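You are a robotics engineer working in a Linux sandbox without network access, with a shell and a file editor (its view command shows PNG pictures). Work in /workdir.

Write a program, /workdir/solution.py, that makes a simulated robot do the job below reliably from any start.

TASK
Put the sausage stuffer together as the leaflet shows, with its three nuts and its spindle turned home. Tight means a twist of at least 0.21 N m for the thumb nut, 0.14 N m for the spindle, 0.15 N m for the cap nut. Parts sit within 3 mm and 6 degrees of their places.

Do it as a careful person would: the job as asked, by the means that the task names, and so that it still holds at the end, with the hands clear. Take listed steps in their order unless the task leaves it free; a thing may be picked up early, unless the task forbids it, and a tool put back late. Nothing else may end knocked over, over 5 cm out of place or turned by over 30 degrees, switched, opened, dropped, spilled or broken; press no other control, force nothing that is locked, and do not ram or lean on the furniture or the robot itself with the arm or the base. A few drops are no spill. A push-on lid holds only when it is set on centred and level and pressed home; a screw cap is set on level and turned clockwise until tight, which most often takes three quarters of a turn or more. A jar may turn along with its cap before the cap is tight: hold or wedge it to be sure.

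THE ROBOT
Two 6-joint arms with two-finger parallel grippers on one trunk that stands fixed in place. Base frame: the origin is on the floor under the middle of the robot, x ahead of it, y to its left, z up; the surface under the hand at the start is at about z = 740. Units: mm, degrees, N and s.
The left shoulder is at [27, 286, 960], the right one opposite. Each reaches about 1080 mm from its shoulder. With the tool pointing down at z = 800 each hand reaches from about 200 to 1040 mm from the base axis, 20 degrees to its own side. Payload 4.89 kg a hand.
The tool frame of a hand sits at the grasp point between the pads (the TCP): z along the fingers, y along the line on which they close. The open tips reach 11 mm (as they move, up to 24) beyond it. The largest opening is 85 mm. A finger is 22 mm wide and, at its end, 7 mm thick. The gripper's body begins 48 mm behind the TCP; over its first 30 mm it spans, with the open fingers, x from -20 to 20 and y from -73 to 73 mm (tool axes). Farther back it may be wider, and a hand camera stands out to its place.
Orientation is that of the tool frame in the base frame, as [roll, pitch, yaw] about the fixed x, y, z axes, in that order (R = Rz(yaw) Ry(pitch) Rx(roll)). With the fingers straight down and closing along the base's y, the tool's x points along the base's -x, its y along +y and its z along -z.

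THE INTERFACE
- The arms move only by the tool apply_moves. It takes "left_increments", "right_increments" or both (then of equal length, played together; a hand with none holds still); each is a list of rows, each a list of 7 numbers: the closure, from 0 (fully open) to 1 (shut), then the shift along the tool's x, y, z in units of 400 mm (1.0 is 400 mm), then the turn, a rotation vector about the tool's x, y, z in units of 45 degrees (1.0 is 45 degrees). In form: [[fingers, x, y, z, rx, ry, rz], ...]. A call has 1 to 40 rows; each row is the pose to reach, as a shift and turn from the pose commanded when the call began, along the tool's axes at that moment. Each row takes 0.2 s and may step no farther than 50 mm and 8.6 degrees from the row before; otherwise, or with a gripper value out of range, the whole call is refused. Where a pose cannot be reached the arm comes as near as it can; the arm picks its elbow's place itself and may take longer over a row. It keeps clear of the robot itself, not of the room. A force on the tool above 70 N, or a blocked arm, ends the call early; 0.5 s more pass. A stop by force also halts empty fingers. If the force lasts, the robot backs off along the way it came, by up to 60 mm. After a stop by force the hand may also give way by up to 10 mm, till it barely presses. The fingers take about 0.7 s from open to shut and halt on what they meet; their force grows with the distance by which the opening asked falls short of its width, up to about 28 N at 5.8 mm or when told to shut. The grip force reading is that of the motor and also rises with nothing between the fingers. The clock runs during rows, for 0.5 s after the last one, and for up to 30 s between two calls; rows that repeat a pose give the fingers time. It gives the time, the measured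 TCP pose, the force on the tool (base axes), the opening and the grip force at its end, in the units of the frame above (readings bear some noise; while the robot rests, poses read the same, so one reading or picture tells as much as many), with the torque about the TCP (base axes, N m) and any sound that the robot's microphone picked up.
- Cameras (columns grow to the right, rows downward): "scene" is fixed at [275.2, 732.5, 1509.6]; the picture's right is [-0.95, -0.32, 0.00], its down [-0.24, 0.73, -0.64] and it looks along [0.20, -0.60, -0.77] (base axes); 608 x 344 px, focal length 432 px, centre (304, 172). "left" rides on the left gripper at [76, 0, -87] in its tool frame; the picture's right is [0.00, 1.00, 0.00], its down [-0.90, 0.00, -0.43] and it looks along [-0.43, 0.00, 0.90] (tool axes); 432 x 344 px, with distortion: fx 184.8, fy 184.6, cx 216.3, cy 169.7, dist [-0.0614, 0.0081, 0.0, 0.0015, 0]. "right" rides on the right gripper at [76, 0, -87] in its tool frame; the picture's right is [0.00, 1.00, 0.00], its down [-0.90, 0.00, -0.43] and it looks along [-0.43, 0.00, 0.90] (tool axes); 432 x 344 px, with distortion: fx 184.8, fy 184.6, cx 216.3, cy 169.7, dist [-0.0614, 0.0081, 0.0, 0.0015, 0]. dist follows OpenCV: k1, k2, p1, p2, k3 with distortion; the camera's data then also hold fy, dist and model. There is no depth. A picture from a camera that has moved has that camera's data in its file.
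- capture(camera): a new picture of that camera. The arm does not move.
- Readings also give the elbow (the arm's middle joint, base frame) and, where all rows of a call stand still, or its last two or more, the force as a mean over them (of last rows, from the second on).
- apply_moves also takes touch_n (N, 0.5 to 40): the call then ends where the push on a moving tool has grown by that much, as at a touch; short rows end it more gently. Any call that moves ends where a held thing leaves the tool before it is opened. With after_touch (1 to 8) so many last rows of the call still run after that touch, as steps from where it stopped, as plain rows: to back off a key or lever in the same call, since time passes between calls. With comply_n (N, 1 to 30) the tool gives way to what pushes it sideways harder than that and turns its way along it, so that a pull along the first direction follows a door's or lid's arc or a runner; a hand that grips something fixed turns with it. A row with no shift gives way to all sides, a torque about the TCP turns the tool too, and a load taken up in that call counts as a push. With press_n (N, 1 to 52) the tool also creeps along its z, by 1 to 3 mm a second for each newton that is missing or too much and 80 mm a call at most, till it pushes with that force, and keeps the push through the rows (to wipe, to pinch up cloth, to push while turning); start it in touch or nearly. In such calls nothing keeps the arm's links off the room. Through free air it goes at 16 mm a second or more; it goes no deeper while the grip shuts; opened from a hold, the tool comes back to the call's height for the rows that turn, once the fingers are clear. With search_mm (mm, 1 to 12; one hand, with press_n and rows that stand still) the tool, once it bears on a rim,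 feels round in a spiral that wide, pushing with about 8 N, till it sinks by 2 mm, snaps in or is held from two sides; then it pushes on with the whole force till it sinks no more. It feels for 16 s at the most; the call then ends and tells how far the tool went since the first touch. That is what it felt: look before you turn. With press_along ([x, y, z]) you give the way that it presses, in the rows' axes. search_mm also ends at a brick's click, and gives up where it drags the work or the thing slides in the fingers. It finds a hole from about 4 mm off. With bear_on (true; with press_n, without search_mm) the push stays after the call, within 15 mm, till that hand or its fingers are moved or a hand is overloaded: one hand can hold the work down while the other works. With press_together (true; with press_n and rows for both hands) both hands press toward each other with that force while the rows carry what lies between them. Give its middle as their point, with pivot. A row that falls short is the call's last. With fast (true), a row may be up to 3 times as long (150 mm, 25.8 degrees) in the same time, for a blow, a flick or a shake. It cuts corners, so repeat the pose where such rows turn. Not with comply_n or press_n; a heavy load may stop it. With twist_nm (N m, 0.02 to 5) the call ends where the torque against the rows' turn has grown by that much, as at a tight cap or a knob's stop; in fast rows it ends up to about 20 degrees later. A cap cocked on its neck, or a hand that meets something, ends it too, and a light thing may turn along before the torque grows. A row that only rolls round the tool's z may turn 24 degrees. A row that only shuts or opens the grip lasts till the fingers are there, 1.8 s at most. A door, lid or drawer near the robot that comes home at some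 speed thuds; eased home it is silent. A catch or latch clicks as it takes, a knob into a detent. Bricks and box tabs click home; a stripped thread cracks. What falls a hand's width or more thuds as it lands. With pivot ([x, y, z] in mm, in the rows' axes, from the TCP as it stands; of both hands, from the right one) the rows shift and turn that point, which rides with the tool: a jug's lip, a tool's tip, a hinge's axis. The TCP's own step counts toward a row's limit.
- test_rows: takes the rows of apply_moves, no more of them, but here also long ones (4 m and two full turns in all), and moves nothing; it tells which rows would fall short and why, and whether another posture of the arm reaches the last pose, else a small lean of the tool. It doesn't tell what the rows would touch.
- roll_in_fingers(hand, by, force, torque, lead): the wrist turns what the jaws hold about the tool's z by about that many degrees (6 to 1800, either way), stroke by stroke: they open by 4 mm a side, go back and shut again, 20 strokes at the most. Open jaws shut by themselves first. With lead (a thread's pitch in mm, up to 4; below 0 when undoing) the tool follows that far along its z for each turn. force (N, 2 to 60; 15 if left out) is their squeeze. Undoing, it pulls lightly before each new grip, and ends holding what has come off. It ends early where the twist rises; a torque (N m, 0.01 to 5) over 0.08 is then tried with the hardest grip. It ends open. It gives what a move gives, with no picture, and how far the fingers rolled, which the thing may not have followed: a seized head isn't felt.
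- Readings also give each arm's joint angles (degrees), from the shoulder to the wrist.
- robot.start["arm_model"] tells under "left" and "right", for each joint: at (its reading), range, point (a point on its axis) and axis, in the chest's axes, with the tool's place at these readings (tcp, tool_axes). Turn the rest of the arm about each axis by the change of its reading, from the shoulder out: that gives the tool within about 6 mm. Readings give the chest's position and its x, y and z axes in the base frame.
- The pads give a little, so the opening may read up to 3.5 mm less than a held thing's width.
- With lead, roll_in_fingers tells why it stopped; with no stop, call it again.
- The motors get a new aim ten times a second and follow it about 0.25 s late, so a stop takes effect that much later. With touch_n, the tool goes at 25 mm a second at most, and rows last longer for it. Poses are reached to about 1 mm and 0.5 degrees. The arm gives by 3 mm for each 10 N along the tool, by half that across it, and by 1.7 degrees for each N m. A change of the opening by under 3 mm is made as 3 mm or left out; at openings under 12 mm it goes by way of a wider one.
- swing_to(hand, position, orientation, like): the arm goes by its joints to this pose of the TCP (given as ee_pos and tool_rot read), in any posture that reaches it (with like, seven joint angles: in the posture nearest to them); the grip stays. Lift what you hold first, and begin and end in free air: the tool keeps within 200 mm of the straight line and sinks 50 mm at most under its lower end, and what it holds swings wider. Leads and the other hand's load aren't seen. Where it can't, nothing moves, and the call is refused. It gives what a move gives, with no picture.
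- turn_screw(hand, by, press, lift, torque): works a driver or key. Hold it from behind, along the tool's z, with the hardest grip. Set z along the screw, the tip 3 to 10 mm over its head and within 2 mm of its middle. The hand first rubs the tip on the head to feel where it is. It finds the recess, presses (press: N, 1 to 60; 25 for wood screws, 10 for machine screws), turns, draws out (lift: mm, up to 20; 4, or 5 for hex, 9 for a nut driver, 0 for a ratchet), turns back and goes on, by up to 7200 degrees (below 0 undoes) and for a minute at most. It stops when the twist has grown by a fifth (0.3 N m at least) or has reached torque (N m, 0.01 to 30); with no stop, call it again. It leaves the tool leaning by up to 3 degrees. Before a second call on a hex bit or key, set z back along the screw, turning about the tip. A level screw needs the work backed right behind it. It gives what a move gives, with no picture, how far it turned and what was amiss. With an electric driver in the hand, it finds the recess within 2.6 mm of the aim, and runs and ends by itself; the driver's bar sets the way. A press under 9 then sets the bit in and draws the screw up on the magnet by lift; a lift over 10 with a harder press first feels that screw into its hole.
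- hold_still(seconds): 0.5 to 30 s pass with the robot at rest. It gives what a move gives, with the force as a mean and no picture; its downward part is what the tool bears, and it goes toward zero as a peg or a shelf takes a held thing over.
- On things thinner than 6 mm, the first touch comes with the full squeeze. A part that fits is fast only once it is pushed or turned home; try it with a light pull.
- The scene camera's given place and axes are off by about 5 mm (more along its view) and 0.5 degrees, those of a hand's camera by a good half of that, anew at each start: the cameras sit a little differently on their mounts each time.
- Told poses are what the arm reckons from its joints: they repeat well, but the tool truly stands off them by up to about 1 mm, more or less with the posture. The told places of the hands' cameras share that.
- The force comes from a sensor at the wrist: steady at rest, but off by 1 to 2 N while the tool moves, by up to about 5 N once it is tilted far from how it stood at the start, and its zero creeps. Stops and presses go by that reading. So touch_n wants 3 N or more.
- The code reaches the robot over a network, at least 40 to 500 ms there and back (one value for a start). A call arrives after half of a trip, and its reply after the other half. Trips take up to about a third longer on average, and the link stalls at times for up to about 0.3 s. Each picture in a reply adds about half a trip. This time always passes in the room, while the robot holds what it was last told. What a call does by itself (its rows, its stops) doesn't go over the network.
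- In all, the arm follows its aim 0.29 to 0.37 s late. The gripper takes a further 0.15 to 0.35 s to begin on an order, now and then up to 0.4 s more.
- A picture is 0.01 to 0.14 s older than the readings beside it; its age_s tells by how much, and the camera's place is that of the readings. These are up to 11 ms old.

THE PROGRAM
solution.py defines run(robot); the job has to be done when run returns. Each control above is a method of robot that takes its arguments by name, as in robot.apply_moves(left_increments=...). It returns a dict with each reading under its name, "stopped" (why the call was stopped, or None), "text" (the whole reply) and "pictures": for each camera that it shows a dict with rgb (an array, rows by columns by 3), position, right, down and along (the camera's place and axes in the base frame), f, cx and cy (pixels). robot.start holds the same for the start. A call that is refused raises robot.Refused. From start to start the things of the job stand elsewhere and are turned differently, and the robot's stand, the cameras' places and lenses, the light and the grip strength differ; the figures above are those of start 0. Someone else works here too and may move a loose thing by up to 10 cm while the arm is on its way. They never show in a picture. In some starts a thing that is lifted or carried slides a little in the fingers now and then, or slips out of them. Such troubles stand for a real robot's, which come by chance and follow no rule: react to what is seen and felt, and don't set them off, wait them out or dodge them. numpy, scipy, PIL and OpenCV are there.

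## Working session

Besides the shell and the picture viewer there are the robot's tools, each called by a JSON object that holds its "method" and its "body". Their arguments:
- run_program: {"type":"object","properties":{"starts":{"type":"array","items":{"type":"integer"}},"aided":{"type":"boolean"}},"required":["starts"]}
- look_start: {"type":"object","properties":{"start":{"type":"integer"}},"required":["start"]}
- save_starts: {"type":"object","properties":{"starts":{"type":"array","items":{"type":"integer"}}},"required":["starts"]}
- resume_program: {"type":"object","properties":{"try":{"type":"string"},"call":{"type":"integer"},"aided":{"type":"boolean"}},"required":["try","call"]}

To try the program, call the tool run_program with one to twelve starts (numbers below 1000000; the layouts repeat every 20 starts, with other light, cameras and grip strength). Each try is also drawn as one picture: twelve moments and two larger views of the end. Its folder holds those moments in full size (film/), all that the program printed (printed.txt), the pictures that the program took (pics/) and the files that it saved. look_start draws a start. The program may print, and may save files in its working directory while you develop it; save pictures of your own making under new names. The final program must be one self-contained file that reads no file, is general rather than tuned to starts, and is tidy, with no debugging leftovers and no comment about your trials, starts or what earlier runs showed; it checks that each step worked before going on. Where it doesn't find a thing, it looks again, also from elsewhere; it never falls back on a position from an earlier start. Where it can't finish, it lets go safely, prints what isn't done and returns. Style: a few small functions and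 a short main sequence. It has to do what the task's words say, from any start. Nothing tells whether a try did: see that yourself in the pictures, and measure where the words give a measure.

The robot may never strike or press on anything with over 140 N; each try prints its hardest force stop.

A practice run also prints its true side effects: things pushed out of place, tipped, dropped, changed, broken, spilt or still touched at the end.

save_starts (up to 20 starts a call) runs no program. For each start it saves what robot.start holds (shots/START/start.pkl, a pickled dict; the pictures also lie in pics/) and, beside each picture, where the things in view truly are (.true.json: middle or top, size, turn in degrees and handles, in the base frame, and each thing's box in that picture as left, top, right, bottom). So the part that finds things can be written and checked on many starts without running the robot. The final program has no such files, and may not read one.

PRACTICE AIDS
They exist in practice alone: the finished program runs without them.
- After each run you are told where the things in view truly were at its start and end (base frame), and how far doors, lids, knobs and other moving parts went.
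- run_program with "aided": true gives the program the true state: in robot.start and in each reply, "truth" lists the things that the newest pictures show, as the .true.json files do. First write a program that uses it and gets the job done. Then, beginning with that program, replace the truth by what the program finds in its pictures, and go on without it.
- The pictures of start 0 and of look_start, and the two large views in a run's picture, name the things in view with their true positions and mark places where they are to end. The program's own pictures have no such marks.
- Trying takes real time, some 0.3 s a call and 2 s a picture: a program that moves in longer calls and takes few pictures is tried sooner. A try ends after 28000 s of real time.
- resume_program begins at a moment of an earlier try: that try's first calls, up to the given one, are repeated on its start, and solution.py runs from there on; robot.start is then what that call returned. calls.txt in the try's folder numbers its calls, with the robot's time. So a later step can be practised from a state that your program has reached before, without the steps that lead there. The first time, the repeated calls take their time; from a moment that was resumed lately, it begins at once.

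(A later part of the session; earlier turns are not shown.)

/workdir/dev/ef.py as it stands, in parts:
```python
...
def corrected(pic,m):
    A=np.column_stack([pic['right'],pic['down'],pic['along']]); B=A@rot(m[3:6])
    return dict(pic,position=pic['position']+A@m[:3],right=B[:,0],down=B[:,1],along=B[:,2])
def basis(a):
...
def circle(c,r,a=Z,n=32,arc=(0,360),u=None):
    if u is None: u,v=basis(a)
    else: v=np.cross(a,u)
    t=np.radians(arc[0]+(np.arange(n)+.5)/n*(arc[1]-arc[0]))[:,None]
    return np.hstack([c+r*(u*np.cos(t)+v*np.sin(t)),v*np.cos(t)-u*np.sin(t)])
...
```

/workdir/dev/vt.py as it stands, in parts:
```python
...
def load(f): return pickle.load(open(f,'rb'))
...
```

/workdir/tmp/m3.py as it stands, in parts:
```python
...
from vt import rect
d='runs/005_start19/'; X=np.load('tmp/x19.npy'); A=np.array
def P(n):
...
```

View /workdir/tmp/b.png

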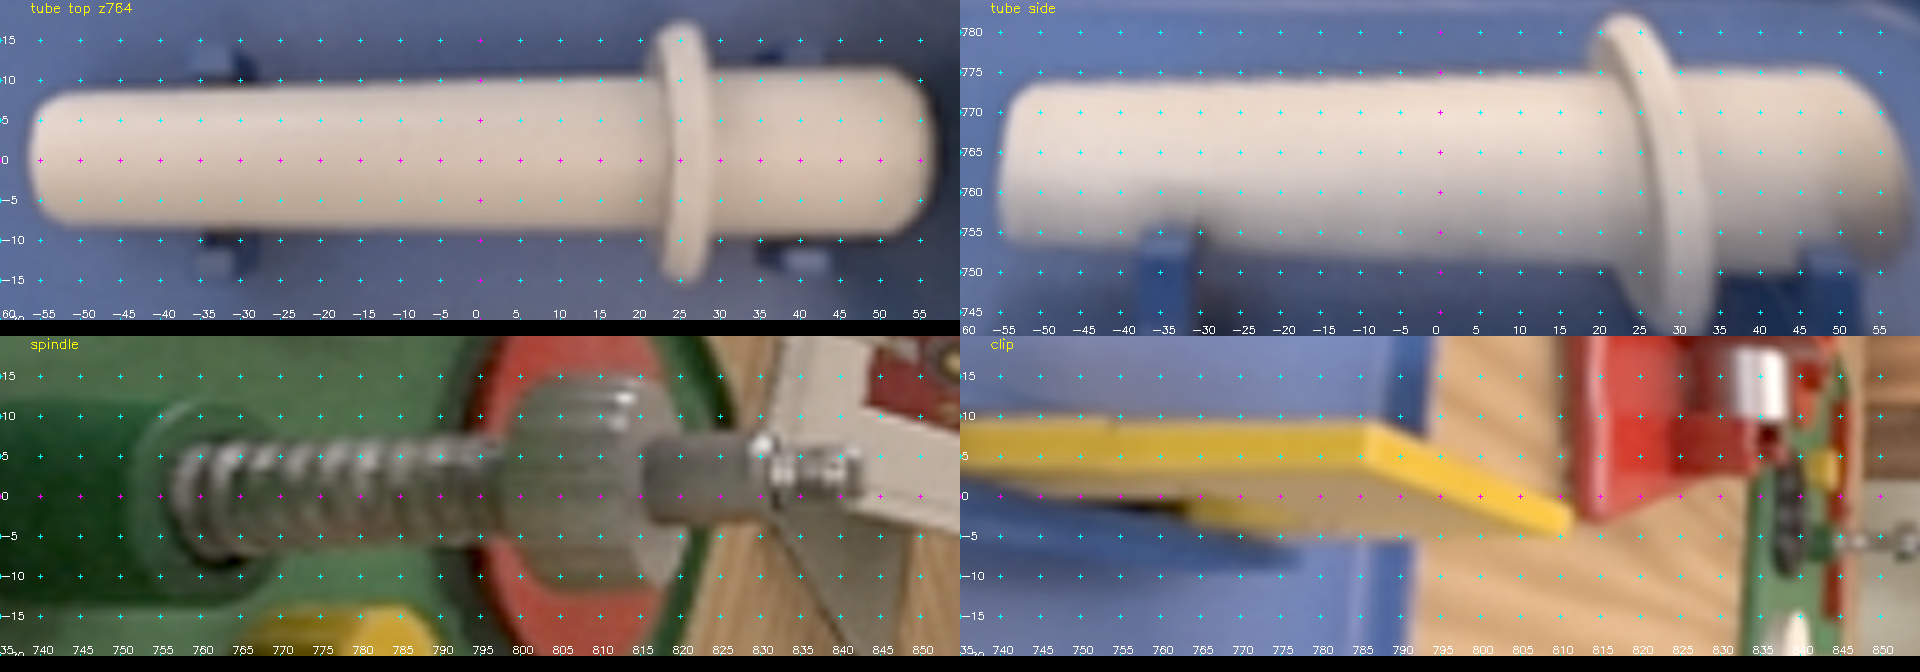

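View /workdir/tmp/c.png

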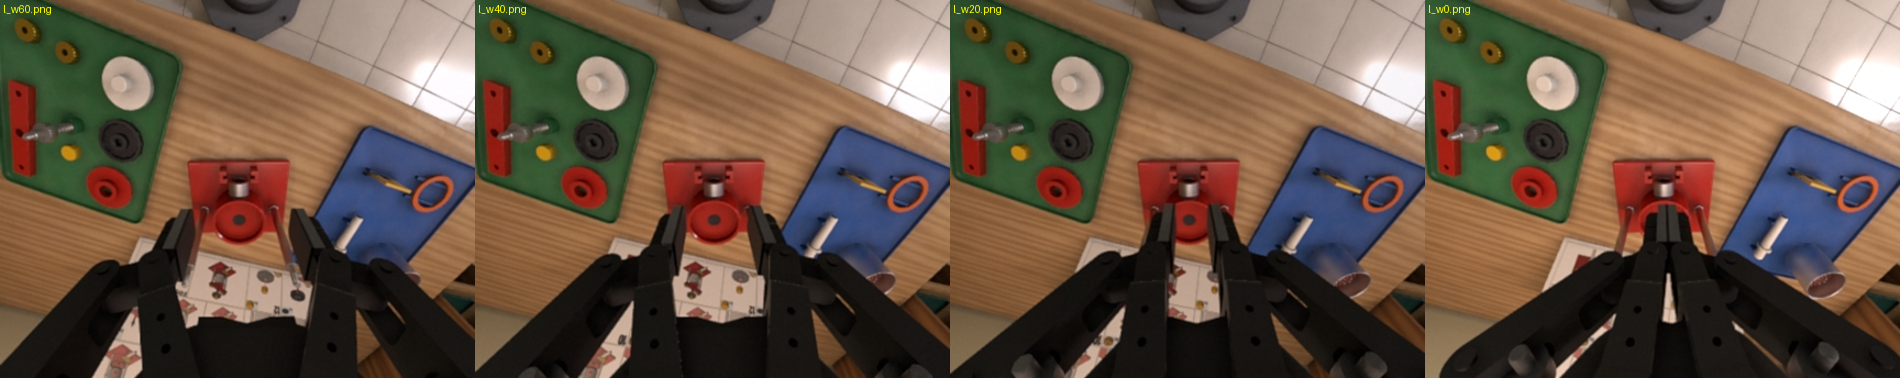

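```bash
cd /workdir; mkdir -p src; cat > src/a_geom.py <<'E'
"""Puts the sausage stuffer together in the order of its leaflet.

Every part is a small model of boxes and cylinders. Colour tells roughly where it lies, the model's
edges are then fitted to the hand cameras' pictures, on the table, in the fingers and once in place.
Poses are 4 x 4 matrices; units are mm, degrees, N and N m.
"""
import cv2
import numpy as np
from scipy.spatial.transform import Rotation

X, Y, Z = np.eye(3)
TABLE = 740.0
TRAY = TABLE + 4


class Failed(Exception):
    """A step didn't work."""


# ---------------------------------------------------------------- geometry

def unit(v):
    return v / (np.linalg.norm(v, axis=-1, keepdims=True) + 1e-12)


def heading(degrees):
    return np.array([np.cos(np.radians(degrees)), np.sin(np.radians(degrees)), 0.0])


def azimuth(v):
    return np.degrees(np.arctan2(v[1], v[0]))


def shift(*v):
    pose = np.eye(4)
    pose[:3, 3] = np.hstack(v)
    return pose


def turn(vector):
    pose = np.eye(4)
    pose[:3, :3] = cv2.Rodrigues(np.radians(np.asarray(vector, float)))[0]
    return pose


def turn_of(pose):
    return Rotation.from_matrix(pose[:3, :3]).as_rotvec(degrees=True)


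def place_of(pose):
    return pose[:3, 3].copy()


def inverse(pose):
    return np.linalg.inv(pose)


def carry(pose, points):
    return points @ pose[:3, :3].T + pose[:3, 3]


def swing(a, b):
    """The shortest turn that takes direction a to direction b, as a rotation vector."""
    axis = np.cross(a, b)
    return unit(axis) * np.degrees(np.arctan2(np.linalg.norm(axis), a @ b))


def downward(place, yaw, lean=(0, 0, 0)):
    """The tool pose with the fingers down and the camera on the side `yaw`, then leant."""
    return shift(place) @ turn(lean) @ turn(Z * (yaw + 180)) @ turn(Y * 180)


class Solid:
    """A box, or a cylinder along its own z with a bore and a taper."""

    def __init__(self, pose, half, bore=None, taper=0.0):
        self.pose, self.half, self.bore, self.taper = pose, np.array(half, float), bore, taper

    def moved(self, pose):
        return Solid(pose @ self.pose, self.half, self.bore, self.taper)

    def distance(self, points):
        q = carry(inverse(self.pose), points)
        d = np.abs(q) - self.half
        if self.bore is not None:
            r = np.hypot(q[..., 0], q[..., 1])
            d = np.stack([np.maximum(r - self.half[0], self.bore - r if self.bore else -99), d[..., 2]], -1)
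        return np.linalg.norm(np.maximum(d, 0), axis=-1) + np.minimum(d.max(-1), 0)

    def hides(self, points, eye):
        """Whether the solid stands between each point and the eye."""
        back = inverse(self.pose)
        p = carry(back, points)
        d = carry(back, eye) - p + 1e-9
        half = self.half - min(0.4 + abs(self.taper), self.half.min() / 2)
        ends = np.sort([(-half - p) / d, (half - p) / d], axis=0)
        first, last = np.maximum(ends[0].max(1), 0), np.minimum(ends[1].min(1), 1)
        if self.bore is None:
            return first < last
        p, d = p[:, :2], d[:, :2]
        middle = -(p * d).sum(1) / (d * d).sum(1)
        span = np.sqrt(np.maximum(middle ** 2 - ((p * p).sum(1) - half[0] ** 2) / (d * d).sum(1), 0))
        first, last = np.maximum(first, middle - span), np.minimum(last, middle + span)
        widest = np.maximum(*(np.linalg.norm(p + d * t[:, None], axis=1) for t in (first, last)))
        return (first < last) & (widest > self.bore + 0.4)

    def edges(self, eye):
        """Rows of point, direction and 1 for an outline or 0 for a crease, as seen from the eye."""
        eye = carry(inverse(self.pose), eye)
        rows = np.vstack(self._box_edges(eye) if self.bore is None else self._round_edges(eye))
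        return np.column_stack([carry(self.pose, rows[:, :3]), rows[:, 3:6] @ self.pose[:3, :3].T, rows[:, 6]])

    @staticmethod
    def _line(a, b, outline):
        count = int(np.clip(np.linalg.norm(b - a) / 3, 2, 24))
        t = (np.arange(count)[:, None] + 0.7) / (count + 0.4)
        return np.column_stack([a + (b - a) * t, np.tile([*unit(b - a), outline], (count, 1))])

    def _box_edges(self, eye):
        lines = []
        for i, j, k in ((0, 1, 2), (1, 2, 0), (2, 0, 1)):
            for s, t in ((1, 1), (1, -1), (-1, 1), (-1, -1)):
                a, b = np.zeros((2, 3))
                a[[i, j, k]], b[[i, j, k]] = self.half[[i, j, k]] * [[-1, s, t], [1, s, t]]
                faces = int(s * eye[j] > self.half[j]) + int(t * eye[k] > self.half[k])
                if faces:
                    lines.append(self._line(a, b, faces == 1))
        return lines or [np.zeros((0, 7))]

    def _round_edges(self, eye):
        radius, _, height = self.half
        lines = []
        for end in (-1, 1):
            for r, outward in ((radius + end * self.taper, 1), (self.bore, -1))[:1 + (self.bore > 0)]:
                angle = np.linspace(0, 2 * np.pi, int(np.clip(2 * r, 12, 60)), endpoint=False)
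                c, s, zero = np.cos(angle), np.sin(angle), 0 * angle
                wall, face = outward * (c * eye[0] + s * eye[1] - r) > 0, end * eye[2] > height
                lines.append(np.column_stack([r * c, r * s, zero + end * height, -s, c, zero, wall != face])[wall | face])
        away = np.hypot(eye[0], eye[1])
        for side in (-1, 1) if away > radius + 1 else ():
            out = heading(azimuth(eye) + side * np.degrees(np.arccos(radius / away)))
            lines.append(self._line(out * (radius - self.taper) - Z * height, out * (radius + self.taper) + Z * height, 1))
        return lines


def box(x0, x1, y0, y1, z0, z1):
    return Solid(shift((x0 + x1) / 2, (y0 + y1) / 2, (z0 + z1) / 2), np.abs([x1 - x0, y1 - y0, z1 - z0]) / 2)


def cylinder(z0, z1, radius, bore=0.0, taper=0.0, x=0.0):
    return Solid(shift(x, 0, (z0 + z1) / 2), (radius, radius, (z1 - z0) / 2), bore, taper)


def moved(solids, pose):
    return [solid.moved(pose) for solid in solids]


E
cat > src/b_parts.py <<'E'
# ---------------------------------------------------------------- the parts
# The stand's frame: origin on the table under the barrel, x toward a rod, the outlet along -y.
# Each part's frame: z along the way it is put on, origin at the end that goes first.

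ROD = 66.0
OUTLET = shift(0, -68, 32) @ turn(X * 90)
SHAPES = {
    "stand": [box(-89.7, 89.7, -94.7, 59.7, 3, 11), cylinder(11, 52, 46), cylinder(52, 62.5, 46, 40.8),
              cylinder(51, 52, 11.5), cylinder(-23, 0, 17.1, 11.8).moved(OUTLET)]
    + [solid for s in (-1, 1) for solid in (
        cylinder(11, 158, 6.5, x=s * ROD), cylinder(158, 186, 3.5, x=s * ROD),
        box(s * 20, s * 32, -73.6, -66, 11, 41), box(s * 20, s * 32, -87, -79.3, 11, 41))],
    "tube": [cylinder(0, 25, 10.3), cylinder(25, 29, 15.8), cylinder(29, 107, 8.9, taper=-0.7)],
    "clip": [box(-25.5, 25.5, -2.5, 2.5, 30, 58), box(-25.5, -11, -2.5, 2.5, 0, 30), box(11, 25.5, -2.5, 2.5, 0, 30)],
    "ring": [cylinder(0, 5, 39.8, 29.8)],
    "barrel": [cylinder(0, 85, 39.8, 37.3)],
    "piston": [cylinder(0, 14, 36.5), cylinder(14, 38, 9.8)],
    "cover": [cylinder(0, 6, 36.5, 12), cylinder(6, 10, 42.8, 12), cylinder(10, 21.5, 19.6, 12)],
    "yoke": [box(-82, 82, -15, 15, 0, 16), cylinder(15.9, 16, 7.4)] + [cylinder(15.9, 16, 4.4, x=s * ROD) for s in (-1, 1)],
    "thumb nut": [cylinder(0, 13, 14.5, 4.1)],
    "spindle": [cylinder(0, 56, 6.6), cylinder(56, 72, 13.6), cylinder(72, 87, 5.8), cylinder(87, 98, 3.6)],
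    "hand grip": [cylinder(0, 11, 36.3, 30), cylinder(0, 5, 30, 13.5), cylinder(0, 16, 13.5, 7.6)],
    "cap nut": [cylinder(0, 17, 13)],
}


def tip_reach(opening):
    """How far the finger tips stand beyond the TCP."""
    return 11 + 57.15 * (np.sqrt(1 - (opening / 114.3 - 0.0924) ** 2) - 0.759) * 0.96


def hand_solids(opening):
    """Fingers, knuckles, body and camera in the tool's frame."""
    tip, pad = tip_reach(opening), opening / 2
    return [solid for s in (-1, 1) for solid in (
        box(-11, 11, s * pad, s * (pad + 7.5), tip - 15, tip), box(-12, 12, s * pad, s * (pad + 14), tip - 38, tip - 15),
        box(-19, 19, s * (pad - 2), s * (pad + 30), -48, tip - 38))] + [
        box(-20, 20, -45 - pad * 0.66, 45 + pad * 0.66, -78, -48), box(-45, 45, -62, 62, -220, -78), box(40, 100, -25, 25, -125, -78)]


E
cat > src/c_vision.py <<'E'
# ---------------------------------------------------------------- fitting models to pictures

class View:
    """A picture with its camera's pose, and the tool's pose and solids when it was taken."""

    def __init__(self, picture, mount=np.zeros(6), tool=None, hand=()):
        self.rgb, self.tool, self.hand, self.mount = picture["rgb"], tool, list(hand), mount
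        self.told = shift(picture["position"])
        self.told[:3, :3] = np.column_stack([picture["right"], picture["down"], picture["along"]])
        self.focal = np.array([picture["f"], picture.get("fy", picture["f"])])
        self.centre = np.array([picture["cx"], picture["cy"]]) - 0.5
        self.lens = picture.get("dist", np.zeros(5))
        self.smooth = cv2.GaussianBlur(np.sqrt(self.rgb.astype(np.float32) / 255), (0, 0), 0.6)

    def camera(self, mount=None):
        mount = self.mount if mount is None else mount
        return self.told @ shift(mount[:3]) @ turn(mount[3:])

    def pixels(self, points, mount=None):
        q = carry(inverse(self.camera(mount)), points)
        x, y = np.clip(np.moveaxis(q[..., :2] / np.maximum(q[..., 2:], 1), -1, 0), -2.5, 2.5)
        k1, k2, p1, p2, k3 = self.lens
        r2 = x * x + y * y
        gain = 1 + r2 * (k1 + r2 * (k2 + r2 * k3))
        bent = [x * gain + 2 * p1 * x * y + p2 * (r2 + 2 * x * x), y * gain + p1 * (r2 + 2 * y * y) + 2 * p2 * x * y]
        return np.stack(bent, -1) * self.focal + self.centre

    def shows(self, points, solids=()):
        """Whether each point is in the picture and not behind the hand or one of the solids."""
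        pixels = self.pixels(points)
        seen = ((pixels > 4) & (pixels < np.array(self.rgb.shape[1::-1]) - 5)).all(-1)
        for solid in [*solids, *self.hand]:
            seen[seen] = ~solid.hides(points[seen], place_of(self.camera()))
        return seen

    def sample(self, image, pixels):
        pixels = pixels.astype(np.float32)
        return cv2.remap(image, pixels[..., 0], pixels[..., 1], cv2.INTER_LINEAR, borderMode=cv2.BORDER_REPLICATE)


def visible_edges(view, solids, others):
    """Points on the solids' visible edges, the edges' directions in the picture, and weights."""
    rows = np.vstack([solid.edges(place_of(view.camera())) for solid in solids])
    rows = rows[view.shows(rows[:, :3], [*solids, *others])]
    pixels = view.pixels(rows[:, :3])
    along = unit(view.pixels(rows[:, :3] + rows[:, 3:6] * 0.2) - pixels)
    outline = rows[:, 6] > 0
    apart = pixels[:, None] - pixels[outline]
    across = np.abs(apart[..., 0] * along[:, None, 1] - apart[..., 1] * along[:, None, 0])
    crowded = ((across < 2.5) & (np.linalg.norm(apart, axis=-1) < 5) & (np.abs(along @ along[outline].T) > 0.9)).any(1)
    keep = outline | ~crowded
    return rows[keep, :3], along[keep], np.where(outline, 1.0, 0.3)[keep]


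def nearest_edges(view, pixels, along, reach):
    """The strongest colour edge within `reach` pixels across each model edge: place, normal, clearness."""
    normal = along[:, ::-1] * [-1, 1]
    steps = np.arange(-reach - 1, reach + 1.01, 0.25)
    lines = pixels[:, None] + normal[:, None] * steps[:, None]
    profile = sum(view.sample(view.smooth, lines + k * along[:, None]) for k in (-1, 0, 1)) / 3
    slope = np.linalg.norm(profile[:, 4:] - profile[:, :-4], axis=2)
    before, here, after, steps = slope[:, :-2], slope[:, 1:-1], slope[:, 2:], steps[3:-3]
    peaks = here * (here >= before) * (here > after) * np.exp(-0.5 * (steps / reach) ** 2)
    best = np.arange(len(pixels)), peaks.argmax(1)
    fine = (before[best] - after[best]) / (before[best] - 2 * here[best] + after[best] - 1e-9) / 8
    offset = steps[best[1]] + np.clip(fine, -0.25, 0.25)
    return pixels + normal * offset[:, None], normal, np.clip((peaks[best] - 0.015) / 0.04, 0, 1)


def fit(solids, pose, views, spread, others=(), reaches=(5, 3, 2, 1.5), mount_spread=1e-3):
    """Moves the solids from `pose` till their edges lie on those in the views.

    `spread` is how far they may shift along and turn about the base's axes. With a `mount_spread` the
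    camera's seat on the hand is corrected too. Gives the pose and the share of the edges that were met.
    """
    pivot = shift(np.mean([carry(pose, place_of(solid.pose)) for solid in solids], axis=0))
    stiffness = 0.5 / np.hstack([spread, np.ones(6) * mount_spread]) ** 2
    change, mount = np.zeros(12), views[0].mount.copy()

    def posed(x):
        return pivot @ shift(x[:3]) @ turn(x[3:6]) @ inverse(pivot) @ pose

    def misses(x):
        return np.hstack([((view.pixels(carry(posed(x), points), mount + x[6:]) - found) * normal).sum(1)
                          for view, points, found, normal in matches])

    for reach in reaches:
        matches, weights, clear = [], [], []
        for view in views:
            points, along, weight = visible_edges(view, moved(solids, posed(change)), others)
            if len(points):
                found, normal, clearness = nearest_edges(view, view.pixels(points), along, reach)
                matches.append((view, carry(inverse(posed(change)), points), found, normal))
                weights, clear = np.hstack([weights, weight]), np.hstack([clear, clearness])
        if len(weights) < 12:
            return pose, 0.0
        miss, step = misses(change), np.zeros(12)
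        slopes = np.column_stack([(misses(change + 0.01 * axis) - miss) / 0.01 if k < 1e5 else 0 * miss
                                  for axis, k in zip(np.eye(12), stiffness)])
        for width in (1.0, 0.7, 0.5, 0.4, 0.4, 0.4):
            trust = weights * clear / (1 + ((miss + slopes @ step) / (width * reach)) ** 2) ** 2
            step = -np.linalg.solve(slopes.T @ (slopes * trust[:, None]) + np.diag(stiffness),
                                    slopes.T @ (trust * miss) + stiffness * change)
        change = change + step
        views[0].mount[:] = mount + change[6:]
    met = clear * np.exp(-0.5 * ((miss + slopes @ step) / 0.7) ** 2)
    return posed(change), float(weights @ met / weights.sum())


E
cat > src/e_arm.py <<'E'
# ---------------------------------------------------------------- moving an arm

class Arm:
    """One arm, moved to poses in the base frame."""

    def __init__(self, robot, side):
        self.robot, self.side, self.sign = robot, side, 1 if side == "left" else -1
        self.mount = np.zeros(6)
        self.read(robot.start)
        self.closure = 0.0

    def read(self, reply):
        self.pose = shift(reply[self.side + "_ee_pos"])
        self.pose[:3, :3] = Rotation.from_euler("xyz", reply[self.side + "_tool_rot"], degrees=True).as_matrix()
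        self.aim = self.pose
        self.opening, self.force = reply[self.side + "_width"], np.array(reply[self.side + "_contact_force"])
        self.reply = reply
        return reply

    def wrist(self, pose):
        """The pose's lean, its yaw, and the wrist's angle for it, which is 0 with the camera toward the arm."""
        lean = swing(-Z, pose[:3, 2])
        out = pose[:2, 3] - [60, 420 * self.sign]
        middle = azimuth(out) + self.sign * np.degrees(np.arcsin(133 / max(np.linalg.norm(out), 140))) + 180
        angle = (azimuth((turn(-lean) @ pose)[:3, 0]) - middle + 180) % 360 - 180
        return lean, middle + angle, angle

    def path(self, goal, step):
        """Poses on a straight line to the goal that keep the wrist within its range."""
        (lean0, yaw0, _), (lean1, yaw1, _) = self.wrist(self.aim), self.wrist(goal)
        start, way = place_of(self.aim), place_of(goal) - place_of(self.aim)
        count = int(max(np.linalg.norm(way) / step, (abs(yaw1 - yaw0) + np.linalg.norm(lean1 - lean0)) / 8)) + 1
        return [downward(start + way * t, yaw0 + (yaw1 - yaw0) * t, lean0 + (lean1 - lean0) * t)
                for t in np.arange(1, count + 1) / count]

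    def rows(self, poses):
        steps = [inverse(self.aim) @ pose for pose in poses]
        return {self.side + "_increments": [[self.closure, *map(float, place_of(s) / 400), *map(float, turn_of(s) / 45)] for s in steps]}

    def play(self, poses, **options):
        return self.read(self.robot.apply_moves(**self.rows(poses), **options))

    def move(self, goal, step=40, rest=0, **options):
        """Goes straight to the goal; tells whether it got there without being stopped."""
        poses = self.path(goal, step)
        while poses:
            batch, poses = poses[:18], poses[18:]
            if self.play(batch + ([] if poses else batch[-1:] * rest), **options)["stopped"]:
                return False
            if np.linalg.norm(place_of(self.pose) - place_of(batch[-1])) > 12:
                raise Failed(f"the {self.side} arm doesn't reach its aim")
            if poses or not rest:
                self.aim = batch[-1]
        return True

    def slide(self, way, **options):
        return self.move(shift(way) @ self.aim, **options)

    def settle(self, goal, within=0.35):
        """Goes to the goal in free air and corrects what is left."""
        for _ in range(3):
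            self.move(goal, rest=2)
            left = inverse(goal) @ self.pose
            if np.linalg.norm(place_of(left)) < within and np.linalg.norm(turn_of(left)) < within:
                break

    def fingers(self, opening):
        self.closure = float(np.clip(1 - opening / 85, 0, 1))
        self.play([self.aim] * 2)

    def press(self, way, force, search=None, rows=3):
        """Pushes along a direction of the base frame, with `search` feeling for a hole that far round."""
        options = {"search_mm": search} if search else {}
        return self.play([self.aim] * rows, press_n=force, press_along=(way @ self.aim[:3, :3]).tolist(), **options)

    def look(self):
        picture = self.robot.capture(camera=self.side)["pictures"][self.side]
        return View(picture, self.mount, self.pose, moved(hand_solids(self.opening)[:-2], self.pose))


E
cat > dev/harness.py <<'E'
# ======== development harness
import pickle, os, sys, time as _t
np.set_printoptions(precision=2, suppress=True, linewidth=160)
_N=[0]; _ROBOT=[None]; _TRUTH={}
NAMES={'stand':'stuffer stand','tube':'stuffing tube','clip':'locking clip','ring':'sealing ring','barrel':'filled barrel','cover':'barrel cover'}
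def true(name,k=0):
    return _TRUTH[NAMES.get(name,name)][k]
def _note(r):
    got={}
    for t in r.get('truth') or []: got.setdefault(t['name'],[]).append(t)
    _TRUTH.update(got)
class Spy:
    def __init__(s,robot): s.r=robot; s.start=robot.start; s.Refused=robot.Refused; s.n=0; _note(robot.start)
    def __getattr__(s,name):
        f=getattr(s.r,name)
        def g(**kw):
            r=f(**kw); s.n+=1; _note(r)
            extra={k:(np.round(v,2).tolist() if isinstance(v,(list,float)) else v) for k,v in kw.items() if not k.endswith('increments')}
            side=kw.get('hand') or ('left' if 'left_increments' in kw else 'right')
            if name not in('capture','test_rows') and (extra or r['stopped']):
                known=('time_s','left_','right_','chest','left joints','right joints','truth')
                txt=' | '.join(l for l in r['text'].split('\n') if l and not l.startswith(known))
                print(f"  #{s.n} {name} {side} {extra} p={r[side+'_ee_pos']} f={r[side+'_contact_force']} t={r[side+'_wrist_torque']} w={r[side+'_width']} :: {txt}")
            else:
                for l in r.get('text','').split('\n'):
                    if 'sound' in l or 'heard' in l: print(f'  #{s.n}',l)
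            return r
        return g
def overlay(view,solids,others=(),s=3):
    pts,_,w=visible_edges(view,solids,others)
    uv=view.pixels(pts) if len(pts) else np.array([[216,170.]])
    c=(uv.min(0)+uv.max(0))/2; h=int(np.clip((uv.max(0)-uv.min(0)).max()/2+12,50,170)); s=420/(2*h)
    M=np.array([[-s,0,210+s*c[0]],[0,-s,210+s*c[1]]])
    im=cv2.warpAffine(view.rgb,M,(420,420),flags=cv2.INTER_CUBIC); im=np.clip(255*(im/255.)**0.7,0,255).astype(np.uint8)
    for p,k in zip(uv@M[:,:2].T+M[:,2],w): cv2.circle(im,(int(p[0]*16),int(p[1]*16)),14,(0,255,255) if k>.5 else (255,0,255),-1,cv2.LINE_AA,4)
    return im
def show(label,view,solids,others=()):
    im=overlay(view,solids,others); _N[0]+=1
    cv2.putText(im,'%d %s'%(_N[0],label),(3,14),0,0.5,(255,255,0),1); cv2.imwrite('d%03d.png'%_N[0],im[:,:,::-1])
    pickle.dump(dict(label=label,view={k:v for k,v in view.__dict__.items() if k in('rgb','tool','mount','told','focal','centre','lens')},hand=[h.__dict__ for h in view.hand],solids=[h.__dict__ for h in solids],others=[h.__dict__ for h in others]),open('d%03d.pkl'%_N[0],'wb'))
def ps(pose): return '%s %s'%(np.round(place_of(pose),1),np.round(Rotation.from_matrix(pose[:3,:3]).as_euler('xyz',degrees=True),1))
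def shot(robot,cam,name):
    cv2.imwrite(name+'.png',robot.capture(camera=cam)['pictures'][cam]['rgb'][:,:,::-1])
E
cat > dev/t1.py <<'E'
FLAT=[3,3,0.5,1e-3,1e-3,3]
def calibrate(arm,stand):
    views=[]
    for yaw in (80,180,280):
        arm.move(downward(place_of(stand)*[1,1,0]+Z*975-heading(yaw)*20,yaw),rest=3); views.append(arm.look())
    stand,q=fit(SHAPES['stand'],stand,views,FLAT,reaches=(7,5,4,3,2,1.5,1.5),mount_spread=[4,4,6,.5,.5,.5])
    print('calib',ps(stand),q,arm.mount); show('calib',views[1],moved(SHAPES['stand'],stand)); return stand
def hover(arm,pt,yaw,h=70):
    arm.move(downward([*arm.aim[:2,3],980],arm.wrist(arm.aim)[1]))
    arm.move(downward([*(pt-heading(yaw)*35)[:2],980],yaw))
    arm.move(downward(pt-heading(yaw)*35+Z*h,yaw),rest=3); return arm.look()
def run(robot):
    robot=Spy(robot)
    L=Arm(robot,'left'); R=Arm(robot,'right')
    t=true('stand'); stand=shift(*t['centre'][:2],TABLE)@turn(Z*t['yaw'])@shift(0,17.5,0)
    R.move(downward([450,-450,1080],180))
    L.move(downward([*stand[:2,3],1050],180)); stand=calibrate(L,stand)
    # finger reach on the table
    P=carry(stand,np.array([0,-150,0]))
    L.move(downward([*P[:2],980],180))
    for w in (85,60,30,5):
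        L.move(downward([*P[:2],772],180),rest=1); L.fingers(w); L.slide(-Z*30,touch_n=3); print('reach',w,L.pose[2,3]-740,tip_reach(w))
    L.slide(Z*60); L.fingers(85)
    t=true('tube'); c=np.array(t['centre']); fw=heading(t['yaw']+90)
    tube=shift(c)@turn(swing(Z,-fw))@shift(0,0,-53.5)
    v1=hover(L,c,azimuth(fw)+90); v2=hover(L,c,azimuth(fw)+30)
    tube,q=fit(SHAPES['tube'],tube,[v1,v2],[5,5,5,5,5,5]); print('tube',ps(tube),tube[:3,2],q); show('tube',v1,moved(SHAPES['tube'],tube))
    ax=tube[:3,2]; g=carry(tube,Z*61.5); yaw=azimuth(ax)
    G=downward(g,yaw); G=shift(g)@turn(swing(G[:3,0],ax))@shift(-g)@G@shift(0,0,9-tip_reach(18))
    L.move(shift(Z*50)@G); L.fingers(36); L.move(shift(Z*20)@G); L.move(G,touch_n=6); L.fingers(0); print('w',L.opening)
    held=inverse(L.pose)@tube; L.slide(Z*60,rest=2); v=L.look()
    p,q=fit(SHAPES['tube'],L.pose@held,[v],[3,3,3,3,3,3]); print('held',ps(held)); held=inverse(L.pose)@p; print('held',ps(held),q); show('held',v,moved(SHAPES['tube'],p))
    seat=stand@OUTLET@shift(0,0,-25); a=seat[:3,2]
    T=downward([0,0,0],azimuth(a)); T=turn(swing((T@held)[:3,2],a))@T; T=shift(place_of(seat)-place_of(T@held))@T
    L.move(shift(*L.aim[:2,3]-L.aim[:2,3],980-L.aim[2,3])@L.aim); L.move(shift(a*32+Z*195)@T); L.move(shift(a*32+Z*20)@T); L.settle(shift(a*32)@T)
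    v=L.look(); s2,q=fit(SHAPES['stand'],stand,[v],FLAT,moved(SHAPES['tube'],L.pose@held),reaches=(3,2,1.5)); print('stand',ps(s2),q); show('stand',v,moved(SHAPES['stand'],s2),moved(SHAPES['tube'],L.pose@held))
    p,q=fit(SHAPES['tube'],L.pose@held,[v],[3,3,3,3,3,3]); print('held',ps(inverse(L.pose)@p),q); show('held',v,moved(SHAPES['tube'],p))
    L.move(shift(-a*3)@T,touch_n=5); print('left',ps(inverse(T)@L.pose))
    L.press(-a,8); print('left',ps(inverse(T)@L.pose))
    v=L.look(); show('in',v,moved(SHAPES['tube'],seat))
    L.fingers(36); L.slide(Z*70,rest=2); v=L.look(); show('after',v,moved(SHAPES['tube'],seat)+moved(SHAPES['stand'],stand))
    print(true('tube'),carry(seat,Z*53.5))
E
cat > build.sh <<'E'
#!/bin/bash
# build.sh [dev files...]
cd /workdir; cat src/*.py > solution.py; for f in "$@"; do cat dev/$f.py >> solution.py; done; python3 -m py_compile solution.py
E
chmod +x build.sh; ./build.sh harness t1
```

```text
(no output)
```

{"method": "run_program", "body": {"starts": [19], "aided": true}}

```text
start 19: the program ran to its end; ended at 81 s after 52 calls; force stops 0; side effects: none; picture: runs/008_start19/film.png
truly, at the start (base frame, mm): stuffer stand middle [622.0, 142.0, 833.0], turned -72.0 degrees; sealing ring middle [495.0, 499.0, 754.0], turned -90.0 degrees; filled barrel middle [672.0, 496.0, 786.0], turned -125.0 degrees; piston middle [482.0, -79.0, 763.0], turned -95.0 degrees; barrel cover middle [671.0, -97.0, 755.0], turned -95.0 degrees; yoke middle [607.0, -252.0, 752.0], turned -5.0 degrees; hand grip middle [575.0, -83.0, 752.0], turned -95.0 degrees; stuffing tube middle [635.0, 376.0, 764.0], turned -90.0 degrees; locking clip middle [496.0, 374.0, 773.0], turned -90.0 degrees; thumb nut middle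 [464.0, -173.0, 750.0], turned -95.0 degrees; thumb nut middle [451.0, -231.0, 750.0], turned -143.0 degrees; spindle middle [570.0, -162.0, 793.0], turned -95.0 degrees; cap nut middle [619.0, -167.0, 752.0], turned -6.0 degrees; salt shaker middle [850.0, -620.0, 898.0], turned -90.0 degrees; spindle tray middle [570.0, -157.0, 753.0], turned -95.0 degrees; sausage stuffer leaflet middle [873.0, 178.0, 873.0], turned -90.0 degrees
truly, at the end (base frame, mm): stuffer stand middle [622.0, 142.0, 833.0], turned -72.0 degrees; sealing ring middle [495.0, 499.0, 754.0], turned -90.0 degrees; filled barrel middle [672.0, 496.0, 786.0], turned -125.0 degrees; piston middle [482.0, -79.0, 763.0], turned -95.0 degrees; barrel cover middle [671.0, -97.0, 755.0], turned -95.0 degrees; yoke middle [607.0, -252.0, 752.0], turned -5.0 degrees; hand grip middle [575.0, -83.0, 752.0], turned -95.0 degrees; stuffing tube middle [519.0, 113.0, 762.0], turned -77.0 degrees; locking clip middle [496.0, 374.0, 773.0], turned -90.0 degrees; thumb nut middle [464.0, -173.0, 750.0], turned -95.0 degrees; thumb nut middle [451.0, -231.0, 750.0], turned -143.0 degrees; spindle middle [570.0, -162.0, 793.0], turned -95.0 degrees; cap nut middle [619.0, -167.0, 752.0], turned -6.0 degrees; spindle tray middle [570.0, -157.0, 753.0], turned -95.0 degrees; sausage stuffer leaflet middle [873.0, 178.0, 873.0], turned -90.0 degrees; barrel tray middle [581.0, 440.0, 752.0], turned -90.0 degrees
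calib [638.2 147.9 740. ] [  0.    0.  -71.7] 0.6516531517478454 [-2.69  1.   -0.14 -0.29  0.16  0.1 ]
  #12 apply_moves left {'touch_n': 3} p=[495.4, 101.1, 751.0] f=[0.9, 0.2, 1.2] t=[-0.03, 0.08, 0.01] w=85.1 :: stopped in row 1 (left hand): the force on the tool changed by as much as was asked; the commanded pose now lies on the row's line, as far along as the tool got
reach 85 11.0 10.992165931255936
  #15 apply_moves left {'touch_n': 3} p=[496.2, 100.1, 758.9] f=[0.4, -0.6, 1.0] t=[0.04, 0.03, 0.01] w=60.4 :: stopped in row 1 (left hand): the force on the tool changed by as much as was asked; the commanded pose now lies on the row's line, as far along as the tool got
reach 60 18.899999999999977 18.824563204909744
  #18 apply_moves left {'touch_n': 3} p=[495.1, 101.0, 763.7] f=[0.5, 0.4, 2.2] t=[-0.04, 0.06, 0.0] w=30.4 :: stopped in row 1 (left hand): the force on the tool changed by as much as was asked; the commanded pose now lies on the row's line, as far along as the tool got
reach 30 23.700000000000045 23.422990961998373
  #21 apply_moves left {'touch_n': 3} p=[496.1, 101.0, 764.5] f=[0.5, 0.5, 1.8] t=[-0.08, 0.06, 0.02] w=5.0 :: stopped in row 1 (left hand): the force on the tool changed by as much as was asked; the commanded pose now lies on the row's line, as far along as the tool got
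reach 5 24.5 24.157244249044517
tube [687.3 377.2 764.9] [ 179.8  -87.3 -178.7] [-1.   -0.02 -0.05] 0.7715224099579411
  #36 apply_moves left {'touch_n': 6} p=[625.2, 375.8, 776.8] f=[-0.2, -0.3, 0.7] t=[0.06, -0.03, 0.0] w=36.0 :: 
w 17.5
held [-61.5   0.3  15. ] [-102.    89.6 -101.9]
held [-59.9   0.2  13.6] [-157.1   89.1 -156. ] 0.682974013482074
stand [640.6 148.6 740.1] [  0.    0.  -71.9] 0.83540425979069
held [-61.5   0.5  15.7] [-170.9   87.7 -170.4] 0.6623714805574786
  #47 apply_moves left {'touch_n': 5} p=[514.5, 105.9, 784.7] f=[0.3, -0.1, 0.6] t=[0.02, 0.05, 0.0] w=17.5 :: stopped in row 1 (left hand): the force on the tool changed by as much as was asked; the commanded pose now lies on the row's line, as far along as the tool got
left [27.4  0.8 -0.4] [ 0.3  0.2 -0.2]
  #48 apply_moves left {'press_n': 8, 'press_along': [-1.0, -0.02, 0.01]} p=[517.0, 105.9, 786.1] f=[-5.2, -0.9, 4.4] t=[-0.01, -0.06, 0.01] w=17.5 :: 
left [25.1 -0.  -1.8] [ 0.3  0.1 -0.2]
{'name': 'stuffing tube', 'centre': [519.0, 113.0, 762.0], 'size': [32.0, 107.0, 32.0], 'yaw': -77.0, 'tilt': 38, 'foot_top_z': [726.0, 798.0]} [546.55 117.54 771.99]
```

```bash
cd /workdir; cat > dm.sh <<'E'
#!/bin/bash
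# dm.sh run first last [cols] [scale]
cd /workdir; d=$(ls -d runs/$1* | head -1); f=""; for i in $(seq $2 $3); do n=$d/$(printf d%03d.png $i); [ -f $n ] && f="$f $n"; done
python3 - ${4:-4} ${5:-1} $f <<'P'
import sys,cv2,numpy as np
c=int(sys.argv[1]); s=float(sys.argv[2]); ims=[cv2.resize(cv2.imread(f),None,fx=s,fy=s,interpolation=cv2.INTER_AREA) for f in sys.argv[3:]]
c=min(c,len(ims))
while len(ims)%c: ims.append(ims[0]*0)
cv2.imwrite('tmp/a.png',np.vstack([np.hstack(ims[i:i+c]) for i in range(0,len(ims),c)]))
P
E
chmod +x dm.sh; ./dm.sh 008 1 8; sed -i 's/ - 0.759) \* 0.96/ - 0.759)/' src/b_parts.py
```

```text
(no output)
```

View /workdir/tmp/a.png

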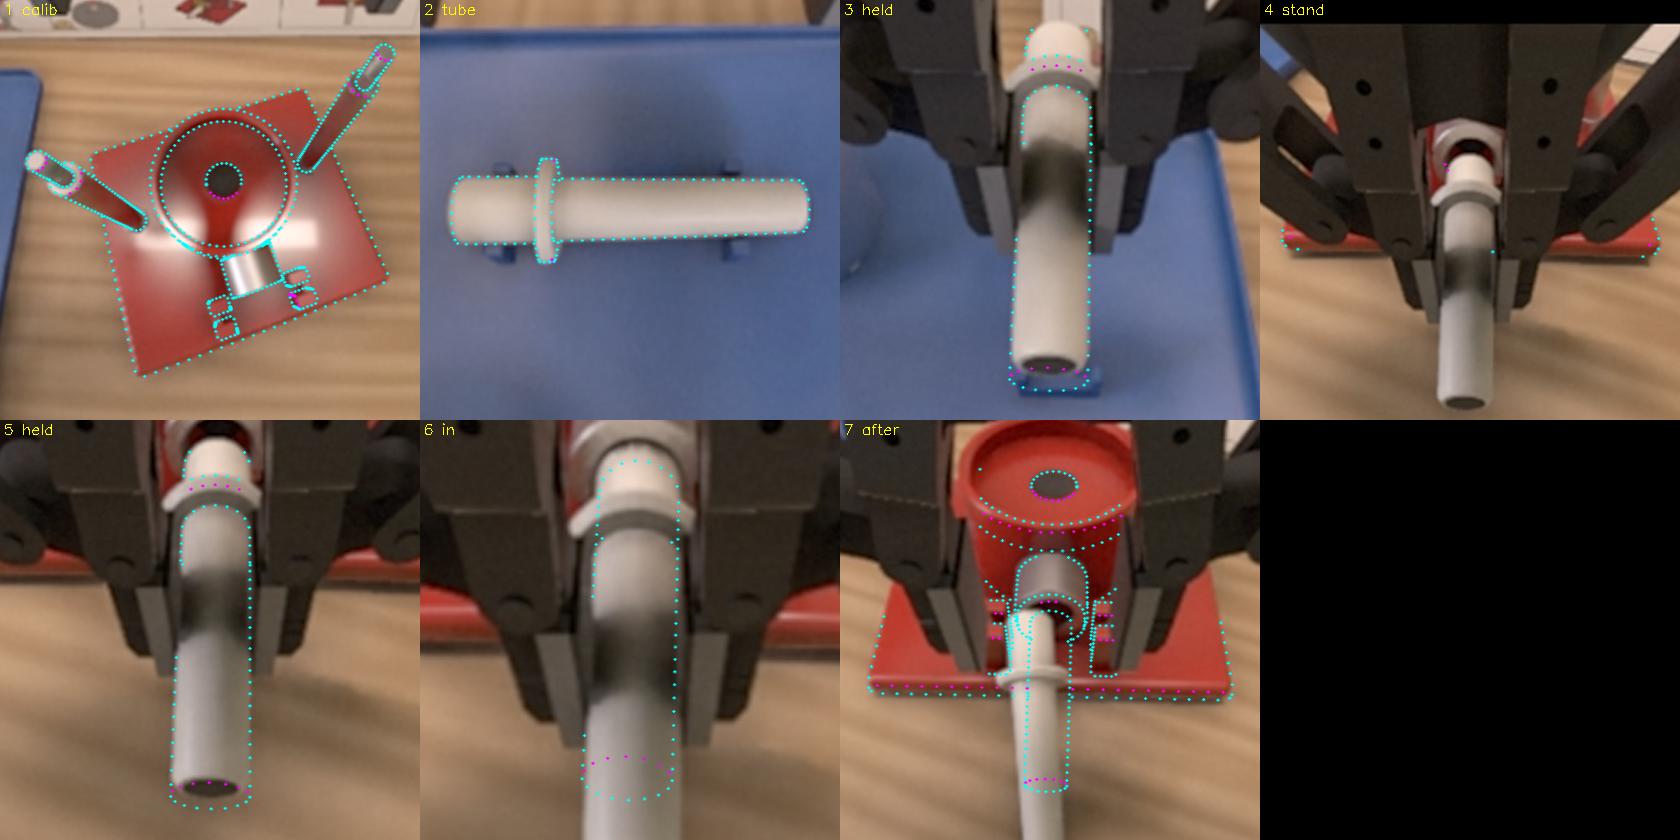

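```bash
cd /workdir; cat > dev/off.py <<'E'
"""offline helpers: exec the sources + harness"""
import glob,pickle,sys,os
for _f in sorted(glob.glob('/workdir/src/*.py'))+['/workdir/dev/harness.py']: exec(compile(open(_f).read(),_f,'exec'))
def _sol(d):
    s=Solid.__new__(Solid); s.__dict__.update(d); return s
def loadd(run,n):
    d=pickle.load(open(glob.glob('/workdir/runs/%s*/d%03d.pkl'%(run,n))[0],'rb')); v=View.__new__(View); v.__dict__.update(d['view'])
    v.smooth=cv2.GaussianBlur(np.sqrt(v.rgb.astype(np.float32)/255),(0,0),0.6); v.hand=[_sol(h) for h in d['hand']]
    return v,[_sol(h) for h in d['solids']],[_sol(h) for h in d['others']]
def loadp(f,mount):
    d=pickle.load(open(f,'rb')); T=shift(d['p']); T[:3,:3]=d['R']
    return View(d['pic'],np.array(mount,float),T,moved(hand_solids(d.get('w',85))[:-2],T))
def mont(ims,cols,out='/workdir/tmp/a.png'):
    w=max(i.shape[1] for i in ims);h=max(i.shape[0] for i in ims); cols=min(cols,len(ims))
    W=np.zeros((h*((len(ims)+cols-1)//cols),w*cols,3),np.uint8)
    for k,i in enumerate(ims): W[(k//cols)*h:(k//cols)*h+i.shape[0],(k%cols)*w:(k%cols)*w+i.shape[1]]=i
    cv2.imwrite(out,W[:,:,::-1])
def fitdims(build,x0,sig,views,reaches=(4,3,2,1.5,1.5,1.2)):
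    """build(x,k) -> solids in the world for view k"""
    x=np.array(x0,float); x0=x.copy(); sig=np.array(sig,float)
    for reach in reaches:
        M=[]
        for k,v in enumerate(views):
            S=build(x,k); eye=place_of(v.camera()); pts,along,w=visible_edges(v,S,())
            found,normal,cl=nearest_edges(v,v.pixels(pts),along,reach); M.append((pts,found,normal,w*cl))
        def res(x):
            out=[]
            for k,(v,(pts,found,normal,w)) in enumerate(zip(views,M)):
                allp=np.vstack([s.edges(place_of(v.camera())) for s in build(x,k)])[:,:3]
                i=np.linalg.norm(allp[None]-pts[:,None],axis=2).argmin(1); d=allp[i]-pts; d[np.linalg.norm(d,axis=1)>0.01]=0
                out.append(((v.pixels(pts+d)-found)*normal).sum(1))
            return np.hstack(out)
        W=np.hstack([m[3] for m in M]); r=res(x); J=np.column_stack([(res(x+e*1e-4)-r)/1e-4 for e in np.eye(len(x))]); dx=0*x
        for it in range(8):
            w=W/(1+((r+J@dx)/(0.4*reach))**2)**2; H=J.T@(J*w[:,None])+np.diag(.3/sig**2); dx=-np.linalg.solve(H,J.T@(w*r)+.3*(x-x0)/sig**2)
        x=x+dx
    e=r+J@dx; return x,np.sqrt((w*e*e).sum()/w.sum())
E
cat > tmp/m4.py <<'E'
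exec(open('dev/off.py').read())
m=np.load('tmp/x19.npy')
ims=[]
for w in (60,40,20,0):
    v=loadp('runs/007_start19/l_w%d.pkl'%w,m[:6]); H=moved(hand_solids(w)[:-2],v.tool); v.hand=[]
    im=cv2.resize(np.clip(255*(v.rgb/255.)**0.45,0,255).astype(np.uint8),None,fx=3,fy=3,interpolation=cv2.INTER_CUBIC)
    for s in H:
        for p in v.pixels(s.edges(place_of(v.camera()))[:,:3]): cv2.circle(im,(int(p[0]*3+1),int(p[1]*3+1)),1,(0,255,255),-1)
    ims.append(im[510:,200:1100])
mont(ims,2)
E
python3 tmp/m4.py
```

```text
(no output)
```

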